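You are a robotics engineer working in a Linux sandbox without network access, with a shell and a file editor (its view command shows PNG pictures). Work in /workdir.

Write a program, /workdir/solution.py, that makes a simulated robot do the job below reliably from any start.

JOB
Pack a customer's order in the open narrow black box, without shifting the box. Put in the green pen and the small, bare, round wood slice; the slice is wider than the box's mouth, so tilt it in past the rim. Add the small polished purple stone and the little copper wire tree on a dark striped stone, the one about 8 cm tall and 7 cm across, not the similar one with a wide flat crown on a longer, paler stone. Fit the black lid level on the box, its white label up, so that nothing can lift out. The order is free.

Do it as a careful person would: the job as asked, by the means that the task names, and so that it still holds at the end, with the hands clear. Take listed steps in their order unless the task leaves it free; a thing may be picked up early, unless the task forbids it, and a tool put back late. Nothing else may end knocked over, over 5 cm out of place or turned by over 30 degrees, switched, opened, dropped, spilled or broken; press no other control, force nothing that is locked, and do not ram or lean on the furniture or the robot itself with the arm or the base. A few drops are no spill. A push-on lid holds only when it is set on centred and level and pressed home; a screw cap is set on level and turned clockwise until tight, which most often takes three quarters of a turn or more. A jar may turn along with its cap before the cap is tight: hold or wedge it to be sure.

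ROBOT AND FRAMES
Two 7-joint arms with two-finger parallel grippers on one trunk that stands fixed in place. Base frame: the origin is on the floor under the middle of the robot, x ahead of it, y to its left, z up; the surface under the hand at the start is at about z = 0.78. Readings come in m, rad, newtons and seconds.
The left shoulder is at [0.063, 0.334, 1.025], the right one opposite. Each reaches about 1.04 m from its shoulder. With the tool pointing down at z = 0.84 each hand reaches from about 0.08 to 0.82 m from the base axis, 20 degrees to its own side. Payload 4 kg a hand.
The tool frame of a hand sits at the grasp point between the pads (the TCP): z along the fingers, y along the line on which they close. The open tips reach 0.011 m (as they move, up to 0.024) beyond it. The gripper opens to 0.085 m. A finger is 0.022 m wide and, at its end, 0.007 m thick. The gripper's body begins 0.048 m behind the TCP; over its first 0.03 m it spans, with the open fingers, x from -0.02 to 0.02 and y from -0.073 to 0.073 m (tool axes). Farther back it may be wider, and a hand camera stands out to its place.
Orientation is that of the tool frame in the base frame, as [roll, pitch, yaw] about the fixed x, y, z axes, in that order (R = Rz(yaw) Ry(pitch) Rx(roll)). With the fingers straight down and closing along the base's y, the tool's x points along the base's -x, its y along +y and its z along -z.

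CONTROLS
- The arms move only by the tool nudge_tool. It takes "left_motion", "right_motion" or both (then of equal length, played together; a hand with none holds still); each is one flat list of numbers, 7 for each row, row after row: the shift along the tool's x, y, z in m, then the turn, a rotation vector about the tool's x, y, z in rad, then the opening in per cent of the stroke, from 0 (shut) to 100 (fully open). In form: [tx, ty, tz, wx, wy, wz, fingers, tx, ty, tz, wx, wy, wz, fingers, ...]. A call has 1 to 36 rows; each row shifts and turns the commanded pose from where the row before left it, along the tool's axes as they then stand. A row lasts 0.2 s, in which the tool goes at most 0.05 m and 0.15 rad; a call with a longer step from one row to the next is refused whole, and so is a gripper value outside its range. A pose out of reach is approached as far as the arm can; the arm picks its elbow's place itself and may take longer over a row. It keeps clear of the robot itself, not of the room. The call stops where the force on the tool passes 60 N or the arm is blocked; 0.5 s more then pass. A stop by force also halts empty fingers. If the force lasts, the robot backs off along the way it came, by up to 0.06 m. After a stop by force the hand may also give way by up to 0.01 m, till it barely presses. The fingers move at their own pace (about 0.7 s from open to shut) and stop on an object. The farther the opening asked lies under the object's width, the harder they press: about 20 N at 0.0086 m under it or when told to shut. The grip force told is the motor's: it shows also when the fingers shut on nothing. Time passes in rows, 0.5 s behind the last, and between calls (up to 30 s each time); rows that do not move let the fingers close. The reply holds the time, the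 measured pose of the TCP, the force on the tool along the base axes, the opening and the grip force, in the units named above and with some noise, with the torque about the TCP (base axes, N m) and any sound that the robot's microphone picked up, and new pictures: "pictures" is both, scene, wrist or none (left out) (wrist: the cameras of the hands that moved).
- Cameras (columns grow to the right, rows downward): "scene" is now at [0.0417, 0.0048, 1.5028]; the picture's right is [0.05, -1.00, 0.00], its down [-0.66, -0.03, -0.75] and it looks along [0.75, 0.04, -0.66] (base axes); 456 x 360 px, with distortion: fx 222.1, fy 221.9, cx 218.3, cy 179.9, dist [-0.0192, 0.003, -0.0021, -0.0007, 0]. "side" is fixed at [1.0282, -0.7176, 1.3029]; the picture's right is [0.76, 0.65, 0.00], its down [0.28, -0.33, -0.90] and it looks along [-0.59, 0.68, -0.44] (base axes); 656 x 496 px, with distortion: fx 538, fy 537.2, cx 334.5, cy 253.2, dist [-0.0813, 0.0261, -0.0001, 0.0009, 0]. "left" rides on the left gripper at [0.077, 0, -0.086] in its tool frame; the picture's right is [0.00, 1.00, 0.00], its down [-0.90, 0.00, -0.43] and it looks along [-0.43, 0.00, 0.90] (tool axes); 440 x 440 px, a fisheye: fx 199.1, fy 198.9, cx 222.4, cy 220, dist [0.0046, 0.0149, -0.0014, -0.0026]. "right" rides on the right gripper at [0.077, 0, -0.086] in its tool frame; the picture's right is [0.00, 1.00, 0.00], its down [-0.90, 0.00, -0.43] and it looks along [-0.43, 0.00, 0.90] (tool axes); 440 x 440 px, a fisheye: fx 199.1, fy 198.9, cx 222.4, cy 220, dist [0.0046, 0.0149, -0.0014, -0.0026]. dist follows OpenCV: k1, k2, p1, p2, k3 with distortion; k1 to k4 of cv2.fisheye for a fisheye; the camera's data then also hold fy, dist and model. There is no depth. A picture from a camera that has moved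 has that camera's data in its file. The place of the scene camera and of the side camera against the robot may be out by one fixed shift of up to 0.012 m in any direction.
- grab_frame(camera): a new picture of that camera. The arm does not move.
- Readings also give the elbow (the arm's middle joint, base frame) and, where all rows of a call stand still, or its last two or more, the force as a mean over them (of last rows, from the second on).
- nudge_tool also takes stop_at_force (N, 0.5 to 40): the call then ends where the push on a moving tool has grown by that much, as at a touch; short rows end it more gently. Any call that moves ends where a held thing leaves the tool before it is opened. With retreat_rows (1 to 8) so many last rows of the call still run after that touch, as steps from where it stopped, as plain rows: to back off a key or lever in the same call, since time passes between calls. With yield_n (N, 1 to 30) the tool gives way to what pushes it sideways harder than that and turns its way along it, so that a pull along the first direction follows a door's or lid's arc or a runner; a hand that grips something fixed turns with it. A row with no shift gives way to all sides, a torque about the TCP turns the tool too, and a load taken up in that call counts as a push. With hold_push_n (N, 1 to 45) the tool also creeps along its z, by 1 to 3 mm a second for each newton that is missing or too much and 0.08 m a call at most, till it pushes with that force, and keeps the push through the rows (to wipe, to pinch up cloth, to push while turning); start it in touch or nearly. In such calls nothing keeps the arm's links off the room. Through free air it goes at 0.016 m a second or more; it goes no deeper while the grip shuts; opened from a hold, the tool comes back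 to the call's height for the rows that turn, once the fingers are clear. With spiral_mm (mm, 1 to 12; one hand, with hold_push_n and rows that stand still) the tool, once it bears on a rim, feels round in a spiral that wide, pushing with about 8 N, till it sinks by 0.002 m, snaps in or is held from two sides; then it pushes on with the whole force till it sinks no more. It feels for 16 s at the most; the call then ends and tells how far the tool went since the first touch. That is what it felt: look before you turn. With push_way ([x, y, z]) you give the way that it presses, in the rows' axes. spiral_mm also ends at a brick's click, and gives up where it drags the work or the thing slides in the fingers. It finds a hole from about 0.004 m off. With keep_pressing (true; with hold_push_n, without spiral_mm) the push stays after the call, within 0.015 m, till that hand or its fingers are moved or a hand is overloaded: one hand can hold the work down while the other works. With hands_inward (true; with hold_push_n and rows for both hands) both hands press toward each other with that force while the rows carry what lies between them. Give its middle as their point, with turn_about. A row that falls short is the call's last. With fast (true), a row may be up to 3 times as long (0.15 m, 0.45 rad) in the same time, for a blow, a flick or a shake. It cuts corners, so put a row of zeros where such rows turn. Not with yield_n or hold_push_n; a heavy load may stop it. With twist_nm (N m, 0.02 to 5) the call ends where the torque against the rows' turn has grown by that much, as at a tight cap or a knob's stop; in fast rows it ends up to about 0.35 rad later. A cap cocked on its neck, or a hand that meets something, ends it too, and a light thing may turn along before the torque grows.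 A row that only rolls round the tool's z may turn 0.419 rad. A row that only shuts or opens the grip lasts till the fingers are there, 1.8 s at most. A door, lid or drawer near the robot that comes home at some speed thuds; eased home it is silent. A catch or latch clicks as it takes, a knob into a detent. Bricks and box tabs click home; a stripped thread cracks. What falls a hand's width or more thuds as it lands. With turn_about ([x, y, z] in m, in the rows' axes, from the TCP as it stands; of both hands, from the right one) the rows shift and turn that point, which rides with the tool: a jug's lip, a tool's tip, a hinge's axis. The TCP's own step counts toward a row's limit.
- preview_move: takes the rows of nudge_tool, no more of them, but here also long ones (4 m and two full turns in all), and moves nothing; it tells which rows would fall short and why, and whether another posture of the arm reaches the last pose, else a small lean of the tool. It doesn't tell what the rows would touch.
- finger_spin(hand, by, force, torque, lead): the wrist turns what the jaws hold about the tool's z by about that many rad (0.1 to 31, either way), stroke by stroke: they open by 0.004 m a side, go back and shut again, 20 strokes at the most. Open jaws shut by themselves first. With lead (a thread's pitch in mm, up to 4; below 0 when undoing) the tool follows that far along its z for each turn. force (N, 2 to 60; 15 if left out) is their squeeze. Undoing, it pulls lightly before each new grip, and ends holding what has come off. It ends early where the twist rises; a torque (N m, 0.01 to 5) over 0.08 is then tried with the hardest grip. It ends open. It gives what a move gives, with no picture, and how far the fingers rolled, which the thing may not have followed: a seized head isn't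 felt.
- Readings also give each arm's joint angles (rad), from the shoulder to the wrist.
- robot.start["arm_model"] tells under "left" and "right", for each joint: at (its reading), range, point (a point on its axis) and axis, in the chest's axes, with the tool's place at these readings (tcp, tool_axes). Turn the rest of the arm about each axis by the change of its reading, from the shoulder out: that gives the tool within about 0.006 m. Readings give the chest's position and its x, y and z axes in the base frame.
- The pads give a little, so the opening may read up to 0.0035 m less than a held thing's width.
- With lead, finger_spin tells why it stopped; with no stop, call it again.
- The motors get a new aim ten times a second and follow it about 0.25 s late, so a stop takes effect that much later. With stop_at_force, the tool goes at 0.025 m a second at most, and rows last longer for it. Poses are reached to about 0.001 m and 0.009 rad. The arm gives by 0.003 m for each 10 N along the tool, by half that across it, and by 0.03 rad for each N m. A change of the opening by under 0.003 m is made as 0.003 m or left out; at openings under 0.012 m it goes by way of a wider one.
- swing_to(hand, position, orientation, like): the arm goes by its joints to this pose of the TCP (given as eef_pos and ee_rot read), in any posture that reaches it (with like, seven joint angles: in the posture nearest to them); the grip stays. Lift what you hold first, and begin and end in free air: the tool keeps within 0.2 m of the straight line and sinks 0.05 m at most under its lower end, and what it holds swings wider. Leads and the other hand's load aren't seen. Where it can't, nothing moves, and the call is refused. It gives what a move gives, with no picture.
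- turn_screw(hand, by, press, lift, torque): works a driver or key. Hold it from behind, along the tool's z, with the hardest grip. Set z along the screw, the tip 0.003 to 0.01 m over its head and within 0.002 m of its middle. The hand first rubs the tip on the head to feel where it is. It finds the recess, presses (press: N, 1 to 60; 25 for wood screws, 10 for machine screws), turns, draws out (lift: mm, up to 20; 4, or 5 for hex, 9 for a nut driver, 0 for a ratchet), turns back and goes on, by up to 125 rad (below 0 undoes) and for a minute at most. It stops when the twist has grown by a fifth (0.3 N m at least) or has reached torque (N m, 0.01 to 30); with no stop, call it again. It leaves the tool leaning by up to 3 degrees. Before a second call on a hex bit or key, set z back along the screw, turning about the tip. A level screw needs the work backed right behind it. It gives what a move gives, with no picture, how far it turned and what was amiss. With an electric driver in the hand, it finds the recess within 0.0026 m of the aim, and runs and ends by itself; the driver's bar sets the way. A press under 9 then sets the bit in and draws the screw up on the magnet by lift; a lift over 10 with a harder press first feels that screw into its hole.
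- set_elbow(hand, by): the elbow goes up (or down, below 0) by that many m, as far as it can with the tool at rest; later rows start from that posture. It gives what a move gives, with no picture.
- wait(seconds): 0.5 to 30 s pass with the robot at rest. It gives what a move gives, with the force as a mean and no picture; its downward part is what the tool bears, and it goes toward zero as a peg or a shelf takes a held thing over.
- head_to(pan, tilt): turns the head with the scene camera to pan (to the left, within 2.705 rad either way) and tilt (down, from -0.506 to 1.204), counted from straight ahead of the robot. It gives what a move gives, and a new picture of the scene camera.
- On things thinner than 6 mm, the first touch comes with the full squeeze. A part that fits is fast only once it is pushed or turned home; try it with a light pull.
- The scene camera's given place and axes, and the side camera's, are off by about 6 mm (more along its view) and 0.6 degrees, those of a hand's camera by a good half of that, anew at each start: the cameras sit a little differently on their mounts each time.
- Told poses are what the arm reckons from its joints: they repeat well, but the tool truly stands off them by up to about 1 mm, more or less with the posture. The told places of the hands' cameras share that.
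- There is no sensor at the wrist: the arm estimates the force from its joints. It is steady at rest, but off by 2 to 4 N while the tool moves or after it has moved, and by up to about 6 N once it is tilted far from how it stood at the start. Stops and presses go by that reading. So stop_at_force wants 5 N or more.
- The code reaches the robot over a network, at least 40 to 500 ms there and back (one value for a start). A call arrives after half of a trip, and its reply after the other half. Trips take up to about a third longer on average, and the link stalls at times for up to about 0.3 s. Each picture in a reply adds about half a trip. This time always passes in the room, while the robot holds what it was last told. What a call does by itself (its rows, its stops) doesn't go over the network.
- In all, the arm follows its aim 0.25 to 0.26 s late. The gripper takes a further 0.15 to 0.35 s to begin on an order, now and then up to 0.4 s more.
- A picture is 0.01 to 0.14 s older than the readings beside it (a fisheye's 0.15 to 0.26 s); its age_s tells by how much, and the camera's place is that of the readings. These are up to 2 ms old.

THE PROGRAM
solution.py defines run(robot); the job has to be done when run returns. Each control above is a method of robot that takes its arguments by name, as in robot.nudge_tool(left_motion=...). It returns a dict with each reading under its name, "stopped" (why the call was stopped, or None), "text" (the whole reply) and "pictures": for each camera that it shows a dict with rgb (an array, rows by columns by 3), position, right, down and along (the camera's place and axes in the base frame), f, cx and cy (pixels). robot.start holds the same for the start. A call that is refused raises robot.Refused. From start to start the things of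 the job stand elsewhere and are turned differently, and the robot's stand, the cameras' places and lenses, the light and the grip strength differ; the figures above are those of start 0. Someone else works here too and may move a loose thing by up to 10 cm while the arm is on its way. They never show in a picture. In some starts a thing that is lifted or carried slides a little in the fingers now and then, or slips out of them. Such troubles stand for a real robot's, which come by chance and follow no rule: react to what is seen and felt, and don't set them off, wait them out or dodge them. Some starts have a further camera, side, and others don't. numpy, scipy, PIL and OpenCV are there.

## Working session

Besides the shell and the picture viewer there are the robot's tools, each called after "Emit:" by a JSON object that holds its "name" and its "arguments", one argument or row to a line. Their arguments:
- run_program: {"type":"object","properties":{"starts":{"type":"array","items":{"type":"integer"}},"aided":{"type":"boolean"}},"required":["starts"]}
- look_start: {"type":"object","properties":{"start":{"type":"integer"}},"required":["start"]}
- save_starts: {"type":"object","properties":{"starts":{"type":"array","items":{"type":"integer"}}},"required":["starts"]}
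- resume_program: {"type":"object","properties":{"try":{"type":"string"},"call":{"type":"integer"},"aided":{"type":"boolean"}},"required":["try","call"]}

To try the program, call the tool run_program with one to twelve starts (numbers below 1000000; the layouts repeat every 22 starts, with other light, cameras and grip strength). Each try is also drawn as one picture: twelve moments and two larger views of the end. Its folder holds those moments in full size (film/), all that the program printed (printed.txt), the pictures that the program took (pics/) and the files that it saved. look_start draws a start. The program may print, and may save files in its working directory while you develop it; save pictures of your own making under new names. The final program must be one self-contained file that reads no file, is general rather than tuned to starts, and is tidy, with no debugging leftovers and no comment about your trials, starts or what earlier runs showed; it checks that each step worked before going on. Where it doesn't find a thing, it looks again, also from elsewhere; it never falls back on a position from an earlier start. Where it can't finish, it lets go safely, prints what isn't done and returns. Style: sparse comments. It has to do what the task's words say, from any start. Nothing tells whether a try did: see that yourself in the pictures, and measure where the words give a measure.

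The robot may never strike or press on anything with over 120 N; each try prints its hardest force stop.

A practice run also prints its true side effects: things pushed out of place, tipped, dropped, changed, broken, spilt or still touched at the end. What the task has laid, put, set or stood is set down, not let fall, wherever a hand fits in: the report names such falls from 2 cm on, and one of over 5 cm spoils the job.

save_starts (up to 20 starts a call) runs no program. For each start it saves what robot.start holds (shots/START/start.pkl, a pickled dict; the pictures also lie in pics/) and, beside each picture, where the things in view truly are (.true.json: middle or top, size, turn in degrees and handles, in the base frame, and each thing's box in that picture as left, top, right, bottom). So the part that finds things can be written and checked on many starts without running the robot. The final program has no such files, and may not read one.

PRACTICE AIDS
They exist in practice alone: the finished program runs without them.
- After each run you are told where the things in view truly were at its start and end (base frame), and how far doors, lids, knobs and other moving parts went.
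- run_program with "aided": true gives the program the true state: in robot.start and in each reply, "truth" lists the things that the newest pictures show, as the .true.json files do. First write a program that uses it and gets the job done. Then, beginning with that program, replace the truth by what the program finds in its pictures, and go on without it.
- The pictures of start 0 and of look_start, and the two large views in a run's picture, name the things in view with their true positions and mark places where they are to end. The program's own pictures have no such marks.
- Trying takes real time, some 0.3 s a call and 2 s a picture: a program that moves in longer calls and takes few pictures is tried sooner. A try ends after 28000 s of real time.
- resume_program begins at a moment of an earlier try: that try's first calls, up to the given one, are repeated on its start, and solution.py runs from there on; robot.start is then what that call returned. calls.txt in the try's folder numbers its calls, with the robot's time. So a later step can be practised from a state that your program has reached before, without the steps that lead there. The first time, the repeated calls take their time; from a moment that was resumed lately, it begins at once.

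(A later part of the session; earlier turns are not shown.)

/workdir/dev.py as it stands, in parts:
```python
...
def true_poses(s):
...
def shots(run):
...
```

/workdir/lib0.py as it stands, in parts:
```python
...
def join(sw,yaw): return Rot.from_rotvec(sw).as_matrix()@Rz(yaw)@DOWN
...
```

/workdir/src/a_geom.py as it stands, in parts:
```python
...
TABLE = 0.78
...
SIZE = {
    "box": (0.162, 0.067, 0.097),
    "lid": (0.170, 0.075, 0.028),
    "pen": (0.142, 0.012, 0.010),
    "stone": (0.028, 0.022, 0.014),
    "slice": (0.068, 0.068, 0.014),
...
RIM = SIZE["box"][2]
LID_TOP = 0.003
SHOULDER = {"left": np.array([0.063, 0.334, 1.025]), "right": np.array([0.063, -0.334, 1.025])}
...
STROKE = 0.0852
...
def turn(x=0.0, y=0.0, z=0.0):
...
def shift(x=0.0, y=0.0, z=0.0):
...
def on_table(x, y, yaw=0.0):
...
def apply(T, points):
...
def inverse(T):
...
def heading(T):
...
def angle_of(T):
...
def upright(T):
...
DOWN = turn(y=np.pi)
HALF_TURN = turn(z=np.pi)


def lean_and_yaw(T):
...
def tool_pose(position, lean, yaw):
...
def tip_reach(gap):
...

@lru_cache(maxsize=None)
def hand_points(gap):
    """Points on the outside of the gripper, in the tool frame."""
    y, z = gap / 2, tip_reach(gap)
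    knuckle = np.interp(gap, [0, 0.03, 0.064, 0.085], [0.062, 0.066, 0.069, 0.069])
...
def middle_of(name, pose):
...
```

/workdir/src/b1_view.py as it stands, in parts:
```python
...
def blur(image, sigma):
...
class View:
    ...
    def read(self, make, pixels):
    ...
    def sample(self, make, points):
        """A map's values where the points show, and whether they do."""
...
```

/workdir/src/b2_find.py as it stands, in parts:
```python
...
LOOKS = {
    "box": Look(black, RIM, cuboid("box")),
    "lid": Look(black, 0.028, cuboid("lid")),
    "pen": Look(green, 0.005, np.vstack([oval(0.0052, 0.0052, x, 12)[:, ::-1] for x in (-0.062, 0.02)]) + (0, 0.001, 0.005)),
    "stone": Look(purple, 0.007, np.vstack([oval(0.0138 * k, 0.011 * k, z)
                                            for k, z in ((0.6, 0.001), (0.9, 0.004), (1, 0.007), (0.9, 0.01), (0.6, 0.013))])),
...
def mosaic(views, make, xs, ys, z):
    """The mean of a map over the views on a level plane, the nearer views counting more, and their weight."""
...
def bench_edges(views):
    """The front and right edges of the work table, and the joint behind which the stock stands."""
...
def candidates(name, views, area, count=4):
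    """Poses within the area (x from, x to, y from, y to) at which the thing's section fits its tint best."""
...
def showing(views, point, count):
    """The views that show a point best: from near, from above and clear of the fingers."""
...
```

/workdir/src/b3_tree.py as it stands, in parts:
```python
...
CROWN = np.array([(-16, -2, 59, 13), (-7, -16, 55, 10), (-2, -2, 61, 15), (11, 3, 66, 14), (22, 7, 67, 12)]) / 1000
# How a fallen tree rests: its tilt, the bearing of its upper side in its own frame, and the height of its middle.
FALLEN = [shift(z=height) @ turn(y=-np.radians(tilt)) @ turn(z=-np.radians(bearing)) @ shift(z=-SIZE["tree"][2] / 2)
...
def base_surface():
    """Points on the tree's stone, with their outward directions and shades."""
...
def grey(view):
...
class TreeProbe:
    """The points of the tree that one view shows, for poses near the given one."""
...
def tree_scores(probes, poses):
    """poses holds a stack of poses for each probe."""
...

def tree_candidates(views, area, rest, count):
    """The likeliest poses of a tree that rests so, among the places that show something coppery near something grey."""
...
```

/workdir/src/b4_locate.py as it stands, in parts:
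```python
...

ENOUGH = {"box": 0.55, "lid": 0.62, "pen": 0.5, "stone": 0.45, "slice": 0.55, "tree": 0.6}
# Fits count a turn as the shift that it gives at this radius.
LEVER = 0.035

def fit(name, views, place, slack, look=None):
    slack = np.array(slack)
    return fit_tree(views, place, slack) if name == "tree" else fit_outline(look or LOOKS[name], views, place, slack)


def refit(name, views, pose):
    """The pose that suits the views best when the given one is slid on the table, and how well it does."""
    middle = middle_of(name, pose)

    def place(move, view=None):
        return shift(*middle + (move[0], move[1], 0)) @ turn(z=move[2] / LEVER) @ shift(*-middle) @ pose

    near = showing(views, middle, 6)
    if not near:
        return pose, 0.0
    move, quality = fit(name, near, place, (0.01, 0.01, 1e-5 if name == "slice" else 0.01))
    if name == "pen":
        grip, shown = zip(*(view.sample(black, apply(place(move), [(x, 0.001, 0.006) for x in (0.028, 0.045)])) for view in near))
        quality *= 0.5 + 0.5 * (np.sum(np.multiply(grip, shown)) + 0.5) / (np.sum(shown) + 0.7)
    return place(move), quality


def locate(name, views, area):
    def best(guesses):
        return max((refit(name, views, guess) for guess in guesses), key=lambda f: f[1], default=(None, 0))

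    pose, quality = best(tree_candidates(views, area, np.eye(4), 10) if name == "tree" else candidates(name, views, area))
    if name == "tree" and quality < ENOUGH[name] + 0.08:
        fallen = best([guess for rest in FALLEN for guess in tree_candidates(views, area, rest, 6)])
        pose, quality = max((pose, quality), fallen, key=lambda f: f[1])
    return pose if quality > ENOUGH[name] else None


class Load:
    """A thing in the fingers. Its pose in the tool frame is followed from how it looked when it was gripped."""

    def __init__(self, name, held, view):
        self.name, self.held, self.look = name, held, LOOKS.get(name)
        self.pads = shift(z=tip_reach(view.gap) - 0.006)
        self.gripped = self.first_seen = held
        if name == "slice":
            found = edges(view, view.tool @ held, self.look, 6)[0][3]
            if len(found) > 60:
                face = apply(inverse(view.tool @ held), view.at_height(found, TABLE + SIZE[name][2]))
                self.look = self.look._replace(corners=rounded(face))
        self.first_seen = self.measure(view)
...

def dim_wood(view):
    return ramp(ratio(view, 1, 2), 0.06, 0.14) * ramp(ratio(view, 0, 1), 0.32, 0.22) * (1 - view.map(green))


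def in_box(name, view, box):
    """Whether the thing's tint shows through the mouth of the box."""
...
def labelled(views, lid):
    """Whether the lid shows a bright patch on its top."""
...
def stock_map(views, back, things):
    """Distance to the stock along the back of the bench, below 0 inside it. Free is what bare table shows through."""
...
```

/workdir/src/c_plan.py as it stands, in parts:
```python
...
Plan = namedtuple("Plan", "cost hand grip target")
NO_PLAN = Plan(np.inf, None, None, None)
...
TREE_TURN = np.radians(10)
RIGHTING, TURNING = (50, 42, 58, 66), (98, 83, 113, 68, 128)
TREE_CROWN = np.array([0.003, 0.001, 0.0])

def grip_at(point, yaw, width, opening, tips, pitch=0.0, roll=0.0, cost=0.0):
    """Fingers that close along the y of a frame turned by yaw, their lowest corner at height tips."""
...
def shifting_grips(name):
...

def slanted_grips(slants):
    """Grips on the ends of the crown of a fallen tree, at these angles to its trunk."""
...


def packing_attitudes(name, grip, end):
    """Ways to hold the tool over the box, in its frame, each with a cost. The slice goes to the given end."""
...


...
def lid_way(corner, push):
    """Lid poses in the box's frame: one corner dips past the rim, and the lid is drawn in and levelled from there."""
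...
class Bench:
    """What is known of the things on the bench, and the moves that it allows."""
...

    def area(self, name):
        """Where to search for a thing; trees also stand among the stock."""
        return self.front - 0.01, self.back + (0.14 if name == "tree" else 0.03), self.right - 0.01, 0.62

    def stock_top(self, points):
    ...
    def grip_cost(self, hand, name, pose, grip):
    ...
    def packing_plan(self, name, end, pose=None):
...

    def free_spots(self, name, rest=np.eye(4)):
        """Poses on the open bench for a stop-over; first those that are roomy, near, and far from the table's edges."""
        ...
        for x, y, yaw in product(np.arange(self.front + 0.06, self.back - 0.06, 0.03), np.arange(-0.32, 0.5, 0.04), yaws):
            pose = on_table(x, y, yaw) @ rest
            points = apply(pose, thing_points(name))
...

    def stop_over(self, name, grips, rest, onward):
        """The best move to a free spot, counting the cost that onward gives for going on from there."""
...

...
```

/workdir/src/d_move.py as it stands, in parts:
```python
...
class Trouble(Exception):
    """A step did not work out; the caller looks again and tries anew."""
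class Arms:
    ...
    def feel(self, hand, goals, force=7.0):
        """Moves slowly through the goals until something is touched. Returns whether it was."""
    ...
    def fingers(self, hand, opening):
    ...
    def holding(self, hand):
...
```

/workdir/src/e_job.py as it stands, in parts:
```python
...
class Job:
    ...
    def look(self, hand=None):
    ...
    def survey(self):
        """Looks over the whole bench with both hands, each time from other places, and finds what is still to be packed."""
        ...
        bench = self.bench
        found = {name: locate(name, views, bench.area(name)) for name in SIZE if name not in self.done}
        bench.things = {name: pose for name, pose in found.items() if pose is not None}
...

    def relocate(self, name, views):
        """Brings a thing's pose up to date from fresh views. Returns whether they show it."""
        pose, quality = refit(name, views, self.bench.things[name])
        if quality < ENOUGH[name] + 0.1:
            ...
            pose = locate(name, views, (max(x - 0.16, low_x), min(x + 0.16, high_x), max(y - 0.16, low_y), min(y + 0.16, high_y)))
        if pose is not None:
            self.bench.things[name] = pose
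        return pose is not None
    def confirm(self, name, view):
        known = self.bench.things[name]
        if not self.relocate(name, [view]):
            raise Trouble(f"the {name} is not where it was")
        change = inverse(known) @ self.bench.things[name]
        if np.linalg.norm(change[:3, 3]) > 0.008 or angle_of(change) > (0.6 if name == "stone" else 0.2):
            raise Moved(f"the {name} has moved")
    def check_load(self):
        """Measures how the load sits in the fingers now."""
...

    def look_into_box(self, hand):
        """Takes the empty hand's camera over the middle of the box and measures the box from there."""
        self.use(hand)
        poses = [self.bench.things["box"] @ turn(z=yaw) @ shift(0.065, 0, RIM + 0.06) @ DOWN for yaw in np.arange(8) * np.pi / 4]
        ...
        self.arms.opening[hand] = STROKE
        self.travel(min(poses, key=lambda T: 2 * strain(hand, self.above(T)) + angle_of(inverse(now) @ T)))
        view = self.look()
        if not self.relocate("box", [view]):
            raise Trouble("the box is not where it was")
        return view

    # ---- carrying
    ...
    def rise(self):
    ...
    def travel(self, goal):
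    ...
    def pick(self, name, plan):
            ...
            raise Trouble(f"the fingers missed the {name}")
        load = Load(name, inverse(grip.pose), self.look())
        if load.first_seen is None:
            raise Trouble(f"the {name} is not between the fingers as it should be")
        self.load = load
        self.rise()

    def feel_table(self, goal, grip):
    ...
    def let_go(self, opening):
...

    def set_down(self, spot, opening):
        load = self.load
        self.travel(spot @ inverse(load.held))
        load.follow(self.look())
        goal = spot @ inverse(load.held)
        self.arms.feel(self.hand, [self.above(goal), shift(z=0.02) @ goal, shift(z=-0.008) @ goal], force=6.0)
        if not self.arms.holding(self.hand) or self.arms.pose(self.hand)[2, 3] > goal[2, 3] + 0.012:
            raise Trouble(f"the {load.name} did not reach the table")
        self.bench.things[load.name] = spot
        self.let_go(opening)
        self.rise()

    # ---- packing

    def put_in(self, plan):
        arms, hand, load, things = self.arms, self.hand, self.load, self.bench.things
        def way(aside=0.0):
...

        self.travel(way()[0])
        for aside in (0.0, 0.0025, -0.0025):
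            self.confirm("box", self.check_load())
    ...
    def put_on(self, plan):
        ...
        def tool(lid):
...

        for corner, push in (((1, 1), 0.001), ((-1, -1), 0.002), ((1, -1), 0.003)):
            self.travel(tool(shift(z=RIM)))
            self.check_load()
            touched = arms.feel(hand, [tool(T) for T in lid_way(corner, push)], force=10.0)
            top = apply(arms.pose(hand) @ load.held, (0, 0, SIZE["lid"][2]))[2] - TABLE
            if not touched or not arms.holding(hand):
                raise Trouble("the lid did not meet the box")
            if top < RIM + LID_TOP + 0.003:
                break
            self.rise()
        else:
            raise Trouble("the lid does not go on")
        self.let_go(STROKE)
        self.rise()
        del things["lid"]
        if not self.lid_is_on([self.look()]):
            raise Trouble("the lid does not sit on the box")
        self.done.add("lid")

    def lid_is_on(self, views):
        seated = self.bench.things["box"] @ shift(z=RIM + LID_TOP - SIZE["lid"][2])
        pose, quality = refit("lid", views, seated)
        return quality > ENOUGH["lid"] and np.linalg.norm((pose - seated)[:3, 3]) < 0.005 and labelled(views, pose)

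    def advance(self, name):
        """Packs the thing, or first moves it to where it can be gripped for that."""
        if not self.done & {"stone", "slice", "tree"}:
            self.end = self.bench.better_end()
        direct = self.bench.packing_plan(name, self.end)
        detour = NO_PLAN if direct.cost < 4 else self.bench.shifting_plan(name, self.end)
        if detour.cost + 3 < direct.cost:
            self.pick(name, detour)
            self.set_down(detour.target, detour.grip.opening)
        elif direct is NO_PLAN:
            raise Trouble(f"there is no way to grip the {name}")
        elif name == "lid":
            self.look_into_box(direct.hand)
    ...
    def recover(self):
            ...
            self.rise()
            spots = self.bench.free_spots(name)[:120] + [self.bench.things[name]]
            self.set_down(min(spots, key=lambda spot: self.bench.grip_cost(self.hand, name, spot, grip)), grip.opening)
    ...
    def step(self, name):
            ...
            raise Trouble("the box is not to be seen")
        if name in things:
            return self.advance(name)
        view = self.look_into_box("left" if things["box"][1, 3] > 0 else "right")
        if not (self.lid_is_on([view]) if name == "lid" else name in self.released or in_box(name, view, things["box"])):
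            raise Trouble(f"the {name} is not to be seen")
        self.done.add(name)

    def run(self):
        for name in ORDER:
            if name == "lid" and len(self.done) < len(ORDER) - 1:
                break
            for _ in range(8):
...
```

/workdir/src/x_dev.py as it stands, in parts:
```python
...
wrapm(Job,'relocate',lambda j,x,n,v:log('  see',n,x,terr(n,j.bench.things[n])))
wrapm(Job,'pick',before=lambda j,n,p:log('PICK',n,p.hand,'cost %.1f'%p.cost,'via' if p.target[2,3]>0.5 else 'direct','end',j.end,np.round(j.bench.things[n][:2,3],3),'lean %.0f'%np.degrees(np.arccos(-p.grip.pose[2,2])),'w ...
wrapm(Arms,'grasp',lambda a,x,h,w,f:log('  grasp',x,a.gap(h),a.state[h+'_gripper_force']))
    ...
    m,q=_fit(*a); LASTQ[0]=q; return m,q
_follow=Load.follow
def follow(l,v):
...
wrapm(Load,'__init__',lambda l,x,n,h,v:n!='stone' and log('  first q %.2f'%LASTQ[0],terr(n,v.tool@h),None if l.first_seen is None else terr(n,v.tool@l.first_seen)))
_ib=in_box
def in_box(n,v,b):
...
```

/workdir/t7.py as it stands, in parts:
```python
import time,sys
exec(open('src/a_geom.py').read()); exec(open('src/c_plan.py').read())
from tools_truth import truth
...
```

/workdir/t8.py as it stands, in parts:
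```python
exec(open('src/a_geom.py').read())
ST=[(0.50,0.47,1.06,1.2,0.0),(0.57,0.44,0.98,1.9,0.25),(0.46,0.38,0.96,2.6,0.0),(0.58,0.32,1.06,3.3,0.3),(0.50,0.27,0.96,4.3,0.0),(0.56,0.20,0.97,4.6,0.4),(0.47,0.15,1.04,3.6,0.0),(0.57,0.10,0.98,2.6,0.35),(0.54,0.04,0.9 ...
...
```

```bash
cd /workdir && python3 - <<'E'
p='src/b3_tree.py'; s=open(p).read()
a=s.index("# How a fallen tree rests"); b=s.index("\n\n@lru_cache(maxsize=None)\ndef base_surface")
s=s[:a]+'''# A fallen tree lies about level on any of its sides, its stone toward -x and its crown over the origin.
FALLEN = [shift(-0.062, 0, 0.025) @ turn(y=np.pi / 2) @ turn(z=roll) for roll in np.radians(np.arange(0, 360, 24))]
'''+s[b:]
a=s.index("def tree_candidates")
s=s[:a]+'''def tree_candidates(views, area, rests, count):
    """The likeliest poses of a tree in one of these rests, among places that show something coppery near something grey."""
    xs, ys = (np.arange(low - 0.02, high + 0.02, 0.004) for low, high in (area[:2], area[2:]))
    crown, base = apply(rests[0], [(0, 0, 0.062), (0, 0, 0.018)])
    crowns, bases = (blur(mosaic(views, tint, xs, ys, TABLE + z)[0], 2.5) for tint, z in ((copper, crown[2]), (grey, base[2])))
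    yaws = np.radians(np.arange(0, 360, 20 if upright(rests[0]) else 12))
    beside = np.array([np.roll(bases, -np.int32((apply(turn(z=yaw), base)[:2] / 0.004).round()), (0, 1)) for yaw in yaws])
    likely = crowns * (beside.max(0) + 0.1) * np.interp(xs[-1] - xs, [0, 0.15], [0.2, 1])[:, None]
    offsets = np.array([shift(x, y) for x, y in product(np.arange(-0.016, 0.017, 0.004), repeat=2)])
    found = []
    for _ in range(count):
        i, j = np.unravel_index(likely.argmax(), likely.shape)
        if likely[i, j] < 0.06:
            break
        likely[max(i - 7, 0):i + 8, max(j - 7, 0):j + 8] = 0
        near = showing(views, np.array([xs[i], ys[j], TABLE + 0.03]), 4)
        for yaw, rest in product(yaws[beside[:, i, j] >= 0.7 * beside[:, i, j].max()], rests):
            poses = offsets @ on_table(xs[i], ys[j], yaw) @ rest
            probes = [TreeProbe(view, poses[len(poses) // 2], every=2) for view in near]
            scores = np.atleast_1d(tree_scores(probes, [poses] * len(near)))
            found.append((scores.max(), poses[scores.argmax()]))
    return [pose for _, pose in sorted(found, key=lambda f: -f[0])[:count]]
'''
open(p,'w').write(s)

p='src/b4_locate.py'; s=open(p).read()
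a=s.index("def refit"); b=s.index("def dim_wood")
s=s[:a]+'''def refit(name, views, pose):
    """The pose near the given one that suits the views best, and by how much it passes as that thing."""
    middle = middle_of(name, pose)

    def place(move, view=None):
        x, y, yaw, z, roll, pitch = np.append(move, np.zeros(3))[:6] if len(slack) == 6 else (*move[:3], 0, 0, 0)
        return shift(*middle + (x, y, z)) @ turn(roll / LEVER, pitch / LEVER, yaw / LEVER) @ shift(*-middle) @ pose

    slack = (0.01, 0.01, 1e-5 if name == "slice" else 0.01) + (() if upright(pose) else (0.0005, 0.002, 0.002))
    near = showing(views, middle, 6)
    if not near:
        return pose, -1.0
    move, quality = fit(name, near, place, slack)
    if name == "pen":
        grip, shown = zip(*(view.sample(black, apply(place(move), [(x, 0.001, 0.006) for x in (0.028, 0.045)])) for view in near))
        quality *= 0.5 + 0.5 * (np.sum(np.multiply(grip, shown)) + 0.5) / (np.sum(shown) + 0.7)
    return place(move), quality - ENOUGH[name if upright(pose) else "fallen tree"]


def locate(name, views, area):
    """The thing's pose within the area, or None. A tree may also stand behind it, among the stock."""
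    def best(guesses):
        return max((refit(name, views, guess) for guess in guesses), key=lambda f: f[1], default=(None, -1.0))

    if name == "tree":
        pose, margin = best(tree_candidates(views, np.add(area, (0, 0.11, 0, 0)), [np.eye(4)], 10))
        if margin < 0.08:
            fallen, lead = best(tree_candidates(views, area, FALLEN, 4))
            pose, margin = (fallen, lead) if lead > max(margin, 0) + 0.05 * (margin > 0) else (pose, margin)
    else:
        pose, margin = best(candidates(name, views, area))
    return pose if margin > 0 else None


class Load:
    """A thing in the fingers; held is its pose in the tool frame."""

    def __init__(self, name, held):
        self.name, self.held, self.bias = name, held, np.eye(4)

    def measure(self, view):
        """Its pose as the view shows it, or None. It can only have slid or swung between the pads."""
        pads = shift(z=tip_reach(view.gap) - 0.006)

        def slid(move):
            return pads @ shift(*move[:3]) @ turn(0, move[3] / LEVER, move[4] / LEVER) @ inverse(pads) @ start

        slack = (0.002, 0.0005, 0.001, 0.0003 if self.name == "slice" else 0.002, 0.0005)
        fits = []
        for z, swing in product((0, 0.005, -0.005), (0, -0.004, 0.004, -0.008, 0.008)):
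            start = self.held @ inverse(self.bias)
            start = slid((0, 0, z, swing, 0))
            move, quality = fit(self.name, [view], lambda move, view: view.tool @ slid(move), slack)
            fits.append((quality - 5 * (abs(z) + abs(swing)), slid(move)))
            if quality > ENOUGH[self.name] + 0.15:
                break
        quality, seen = max(fits, key=lambda f: f[0])
        return seen if quality > 0.85 * ENOUGH[self.name] else None

    def learn(self, view):
        """Notes how far off the measurement is while the thing still lies where it was found."""
        seen = self.measure(view)
        if seen is not None:
            self.bias = inverse(seen) @ self.held

    def follow(self, view):
        """Brings held up to date. Returns whether the thing was recognised."""
        seen = self.held if self.name == "stone" else self.measure(view)
        if seen is not None:
            self.held = seen @ self.bias
        return seen is not None


'''+s[b:]
s=s.replace('''def fit(name, views, place, slack, look=None):''','''def fit(name, views, place, slack):''').replace("look or LOOKS[name]","LOOKS[name]")
s=s.replace('"tree": 0.6}','"tree": 0.6, "fallen tree": 0.52}')
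s=s.replace("""        x, y, yaw, z, roll, pitch = np.append(move, np.zeros(3))[:6] if len(slack) == 6 else (*move[:3], 0, 0, 0)
""","""        x, y, yaw, z, roll, pitch = np.append(move[:len(slack)], np.zeros(3))[:6]
""")
open(p,'w').write(s)

p='src/c_plan.py'; s=open(p).read()
a=s.index("def slanted_grips"); b=s.index("def packing_attitudes")
s=s[:a]+'''def righting_grip(pose, slant):
    """A grip from above on the stone of a fallen tree, at that angle to the trunk, and how the tree is then set down."""
    yaw = np.arctan2(pose[2, 1], pose[2, 0]) + np.pi
    stone = apply(turn(z=-yaw), base_surface()[0])
    low, high = stone.min(0), stone.max(0)
    middle = apply(turn(z=yaw), (low + high) / 2)
    grip = grip_at(middle, yaw, high[1] - low[1], STROKE, 0.0, -slant)[0]
    tilt = turn(z=yaw) @ turn(y=slant - RIGHTING_LEAN) @ turn(z=-yaw)
    lowest = min(apply(tilt, base_surface()[0] - (0, 0, 0.006))[:, 2].min(),
                 apply(tilt @ grip.pose, hand_points(round(grip.width, 3)))[:, 2].min())
    return grip._replace(cost=4 * abs(slant - 1.2)), shift(z=-lowest) @ tilt


'''+s[b:]
s=s.replace("RIGHTING, TURNING = (50, 42, 58, 66), (98, 83, 113, 68, 128)\n","RIGHTING_LEAN = np.radians(55)\n")
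a=s.index("    def stop_over(")
s=s[:a]+'''    def stop_over(self, name, end, grips, rest):
        """The best move to a free spot, counting the cost of packing the thing from there."""
        picks = [(self.grip_cost(hand, name, self.things[name], grip), hand, grip) for hand in SHOULDER for grip in grips]
        picks = sorted((p for p in picks if p[0] < np.inf), key=lambda p: p[0])[:8]
        best, tried = NO_PLAN, 0
        for spot in self.free_spots(name)[:400] if picks else ():
            cost, hand, grip = min(((c + self.grip_cost(h, name, spot @ rest, g) - g.cost, h, g) for c, h, g in picks),
                                   key=lambda p: p[0])
            tried += cost < np.inf
            if cost < best.cost:
                cost += self.packing_plan(name, end, spot).cost + 0.01 * tried
                best = min(best, Plan(cost, hand, grip, spot @ rest), key=lambda plan: plan.cost)
            if tried >= 40:
                break
        return best

    def shifting_plan(self, name, end):
        """A move that makes the thing easier to pack: to another spot and, for a fallen tree, onto its foot."""
        if upright(self.things[name]):
            return self.stop_over(name, end, shifting_grips(name), np.eye(4))
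        ways = [righting_grip(self.things[name], slant) for slant in np.radians([70, 80, 90])]
        return min((self.stop_over(name, end, [grip], rest) for grip, rest in ways), key=lambda plan: plan.cost)
'''
s=s.replace("def free_spots(self, name, rest=np.eye(4)):","def free_spots(self, name):").replace("on_table(x, y, yaw) @ rest","on_table(x, y, yaw)")
s=s.replace('''    def area(self, name):
        """Where to search for a thing; trees also stand among the stock."""
        return self.front - 0.01, self.back + (0.14 if name == "tree" else 0.03), self.right - 0.01, 0.62
''','''    def area(self, x=0.0, y=0.0, reach=np.inf):
        """The part of the open bench within reach of a place."""
        return (max(self.front - 0.01, x - reach), min(self.back + 0.03, x + reach),
                max(self.right - 0.01, y - reach), min(0.62, y + reach))
''')
open(p,'w').write(s)

p='src/e_job.py'; s=open(p).read()
s=s.replace("bench.area(name)) for","bench.area()) for")
a=s.index("        pose, quality = refit(name, views, self.bench.things[name])"); b=s.index("        if pose is not None:\n            self.bench.things[name] = pose")
s=s[:a]+'''        known = self.bench.things[name]
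        pose, margin = refit(name, views, known)
        if margin < 0.1:
            pose = locate(name, views, self.bench.area(*known[:2, 3], 0.16))
'''+s[b:]
s=s.replace("""        if np.linalg.norm(change[:3, 3]) > 0.008 or angle_of(change) > (0.6 if name == "stone" else 0.2):""","""        if np.linalg.norm(change[:3, 3]) > 0.008 or angle_of(change) > (0.6 if name == "stone" else 0.3):""")
s=s.replace("""        load = Load(name, inverse(grip.pose), self.look())
        if load.first_seen is None:
            raise Trouble(f"the {name} is not between the fingers as it should be")
        self.load = load
        self.rise()
""","""        self.load = Load(name, inverse(grip.pose))
""")
a=s.index("    def set_down("); b=s.index("    # ---- packing")
s=s[:a]+'''    def set_down(self, spot, opening):
        arms, name, goal = self.arms, self.load.name, spot @ inverse(self.load.held)
        self.rise()
        self.travel(goal)
        arms.feel(self.hand, [shift(z=0.02) @ goal, shift(z=-0.008) @ goal], force=6.0)
        if not arms.holding(self.hand):
            raise Trouble(f"the {name} left the fingers")
        if arms.pose(self.hand)[2, 3] > goal[2, 3] + 0.02:
            raise Trouble(f"the {name} did not reach the table")
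        self.bench.things[name] = on_table(*spot[:2, 3], heading(spot))
        self.let_go(opening)
        arms.feel(self.hand, [arms.pose(self.hand) @ shift(z=-0.025)])
        self.rise()

'''+s[b:]
s=s.replace("""        self.travel(way()[0])
""","""        if load.name in ("pen", "slice"):
            load.learn(self.look())
        self.rise()
        self.travel(way()[0])
""")
a=s.index("        for corner, push in"); b=s.index("    def advance(")
s=s[:a]+'''        for corner, push in (((1, 1), 0.001), ((-1, -1), 0.002), ((1, -1), 0.003)):
            self.rise()
            self.travel(tool(shift(z=RIM)))
            self.check_load()
            arms.feel(hand, [tool(T) for T in lid_way(corner, push)])
            self.check_load()
            if np.linalg.norm((arms.pose(hand) @ load.held - things["box"] @ SEATED)[:3, 3]) < 0.008:
                break
        else:
            raise Trouble("the lid does not go on")
        self.let_go(STROKE)
        del things["lid"]
        self.rise()
        self.press_lid()

    def press_lid(self):
        """Checks that the lid lies on the box, label up, and presses it home at both ends."""
        arms, hand, box = self.arms, self.hand, self.bench.things["box"]
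        view = self.look()
        lid, margin = refit("lid", [view], box @ SEATED)
        if margin < 0 or np.linalg.norm((lid - box @ SEATED)[:3, 3]) > 0.012 or not labelled([view], lid):
            raise Trouble("the lid does not sit on the box")
        arms.fingers(hand, 0.02)
        attitude = tool_pose(np.zeros(3), np.zeros(3), lean_and_yaw(arms.pose(hand))[1])
        for x in (-0.045, 0.045):
            top = shift(*apply(lid, (x, 0, SIZE["lid"][2] + tip_reach(0.02)))) @ attitude
            arms.go({hand: [shift(z=0.025) @ top]})
            touched = arms.feel(hand, [shift(z=-0.008) @ top], force=10.0)
            height = (arms.pose(hand) - top)[2, 3]
            arms.go({hand: [shift(z=0.025) @ top]})
            if not touched or height > 0.004:
                raise Trouble("the lid is not home")
        self.rise()
        self.done.add("lid")

'''+s[b:]
s=s.replace("""        if name in things:
            return self.advance(name)
        view = self.look_into_box("left" if things["box"][1, 3] > 0 else "right")
        if not (self.lid_is_on([view]) if name == "lid" else name in self.released or in_box(name, view, things["box"])):
            raise Trouble(f"the {name} is not to be seen")
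        self.done.add(name)
""","""        if name in things:
            return self.advance(name)
        hand = "left" if things["box"][1, 3] > 0 else "right"
        if name == "lid":
            self.go_over_box(hand)
            self.press_lid()
        elif in_box(name, self.look_into_box(hand), things["box"]) or name in self.released:
            self.done.add(name)
        else:
            raise Trouble(f"the {name} is not to be seen")
""")
s=s.replace('''    def look_into_box(self, hand):
        """Takes the empty hand's camera over the middle of the box and measures the box from there."""
''','''    def go_over_box(self, hand):
        """Takes the empty hand's camera over the middle of the box."""
''')
s=s.replace('''angle_of(inverse(now) @ T)))
        view = self.look()
''','''angle_of(inverse(now) @ T)))

    def look_into_box(self, hand):
        self.go_over_box(hand)
        view = self.look()
''')
s=s.replace("""            self.rise()
            spots = self.bench.free_spots(name)""","""            spots = self.bench.free_spots(name)""")
open(p,'w').write(s)
p='src/a_geom.py'; s=open(p).read()
s=s.replace("HALF_TURN = turn(z=np.pi)\n","HALF_TURN = turn(z=np.pi)\nSEATED = shift(z=RIM + LID_TOP - SIZE[\"lid\"][2])\n")
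open(p,'w').write(s)

p='src/x_dev.py'; s=open(p).read()
a=s.index("_follow=Load.follow"); b=s.index("_ib=in_box")
s=s[:a]+'''wrapm(Load,'__init__',lambda l,x,n,h:setattr(l,'gripped',h))
def tslide(l,v):
    t=TRUTH.get(l.name)
    if not t or t['call']<CALLS[0]: return ''
    return 'TRUE slide %s tilt %s/%.0f'%(np.round((apply(inverse(v.tool),t['centre'])-middle_of(l.name,l.gripped))*1000).astype(int).tolist(),t['tilt'],np.degrees(np.arccos(np.clip((v.tool@l.gripped)[2,2],-1,1))))
def a_follow(l,x,v):
    log('  inhand',l.name,x,'q %.2f gap %.4f slid'%(LASTQ[0],v.gap),np.round((middle_of(l.name,l.held)-middle_of(l.name,l.gripped))*1000).astype(int).tolist(),'%.0f°'%np.degrees(angle_of(inverse(l.held)@l.gripped)),tslide(l,v))
wrapm(Load,'follow',a_follow)
'''+s[b:]
s=s.replace("'lean %.0f'%np.degrees(np.arccos(-p.grip.pose[2,2])),'w',p.grip.width","'lean %.0f'%np.degrees(np.arccos(-p.grip.pose[2,2])),'w %.0f'%(p.grip.width*1000)")
s+='''
wrapm(Job,'press_lid',lambda j,x:log('  pressed'))
'''
open(p,'w').write(s)
E
cat > t22.py <<'E'
from dev import *
V,m=survey(0); b=Bench(*bench_edges(V)); T=true_poses(0); b.stock=stock_map(V,b.back,T)
for R in FALLEN[:8:2]:
  for sl in (70,90):
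    g,rest=righting_grip(R,np.radians(sl)); H=apply(g.pose,hand_points(round(g.width,3)))
    print(sl,'w %.3f'%g.width,'tool z lying',(R@g.pose)[:3,2].round(2),'tip z %.3f'%apply(R,H)[:,2].min(),'set',(rest@g.pose)[:3,[2,0]].T.round(2).tolist(),rest[2,3].round(4),'crown gap %.3f'%(np.linalg.norm(H[:,None]-CROWN[:,:3],axis=-1)-CROWN[:,3]).min())
for R in FALLEN[3:4]:
  for x,y in ((0.42,0.03),(0.5,0.13),(0.65,0.15),(0.5,-0.25),(0.65,-0.3)):
    o=[];t0=time.time()
    for yaw in range(0,360,30):
        b.things={'box':T['box'],'lid':T['lid'],'tree':on_table(x,y,np.radians(yaw))@shift(0.02)@R}
        q=b.shifting_plan('tree',1); o.append('%s%.1f/%.0f'%(q.hand[0],q.cost,np.degrees(np.arccos(q.target[2,2]))) if q.hand else ' -- ')
    print(x,y,' '.join(o),'%.0fs'%(time.time()-t0))
A=[d for d in shots('018_start0') if 174<d['call']<340 and d['by']=='survey']; b=Bench(.38,.718,-.478)
for k in range(0,72,18):
    V=[d['view'] for d in A[k:k+18]]; t=time.time(); T=locate('tree',V,b.area()); print(None if T is None else (middle_of('tree',T).round(4),T[2,:3].round(2),refit('tree',V,T)[1]),time.time()-t)
E
python3 t22.py
```

```text
70 w 0.053 tool z lying [-0.34 -0.   -0.94] tip z 0.020 set [[0.82, -0.0, -0.57], [0.57, -0.0, 0.82]] 0.0048 crown gap 0.011
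90 w 0.053 tool z lying [ 0. -0. -1.] tip z 0.024 set [[0.82, -0.0, -0.57], [0.57, -0.0, 0.82]] 0.0134 crown gap 0.025
70 w 0.061 tool z lying [-0.34  0.   -0.94] tip z 0.020 set [[0.55, -0.61, -0.57], [0.38, -0.43, 0.82]] 0.0041 crown gap 0.016
90 w 0.061 tool z lying [ 0.  0. -1.] tip z 0.023 set [[0.55, -0.61, -0.57], [0.38, -0.43, 0.82]] 0.0118 crown gap 0.027
70 w 0.062 tool z lying [-0.34 -0.   -0.94] tip z 0.019 set [[-0.09, -0.81, -0.57], [-0.06, -0.57, 0.82]] 0.0042 crown gap 0.021
90 w 0.062 tool z lying [ 0. -0. -1.] tip z 0.023 set [[-0.09, -0.81, -0.57], [-0.06, -0.57, 0.82]] 0.0119 crown gap 0.029
70 w 0.054 tool z lying [-0.34 -0.   -0.94] tip z 0.014 set [[-0.66, -0.48, -0.57], [-0.46, -0.34, 0.82]] 0.0066 crown gap 0.012
90 w 0.054 tool z lying [ 0. -0. -1.] tip z 0.017 set [[-0.66, -0.48, -0.57], [-0.46, -0.34, 0.82]] 0.0172 crown gap 0.027
0.42 0.03 l0.7/15 l0.2/15 l0.2/15 l0.4/15 r0.4/15 r0.3/15 r0.4/15 l0.2/15 l0.2/15 l0.2/15 l0.2/15 l0.3/15 6s
0.5 0.13 l0.2/15 r1.9/35 l0.8/15 l0.2/15 l0.8/15 r0.3/15 r0.4/15 l0.6/15 l0.2/15 l0.3/15 l1.7/35 l1.2/25 6s
0.65 0.15 l1.9/35 l1.9/35 l3.9/25 l7.5/35 l15.4/15  --  l2.0/15 l0.8/15 l6.0/15 l10.2/15 l5.1/25 l1.8/25 5s
0.5 -0.25 r0.6/15 r0.6/15 r0.6/15 r0.6/15 r0.6/15 r1.4/25 l1.1/15 r3.1/25 r1.2/15 r0.6/15 r0.6/15 r0.6/15 5s
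0.65 -0.3 r2.4/35 r1.8/25 r4.8/35 r7.9/15 r1.6/15 r0.7/15  --  r4.6/15 r4.8/15 r1.5/25 r2.1/25 r2.4/35 5s
(array([0.4228, 0.0371, 0.8036]), array([ 0.03, -0.97, -0.24]), np.float64(0.13567584580103564)) 9.225703239440918
(array([0.423 , 0.0348, 0.8008]), array([-0.57, -0.82, -0.1 ]), np.float64(0.11797812182597789)) 10.286656379699707
(array([0.423 , 0.0374, 0.8021]), array([-0.31, -0.92, -0.25]), np.float64(0.1256903304081638)) 9.708176374435425
(array([0.4231, 0.0351, 0.8013]), array([-0.45, -0.88, -0.12]), np.float64(0.11921884934602656)) 9.974064826965332
```

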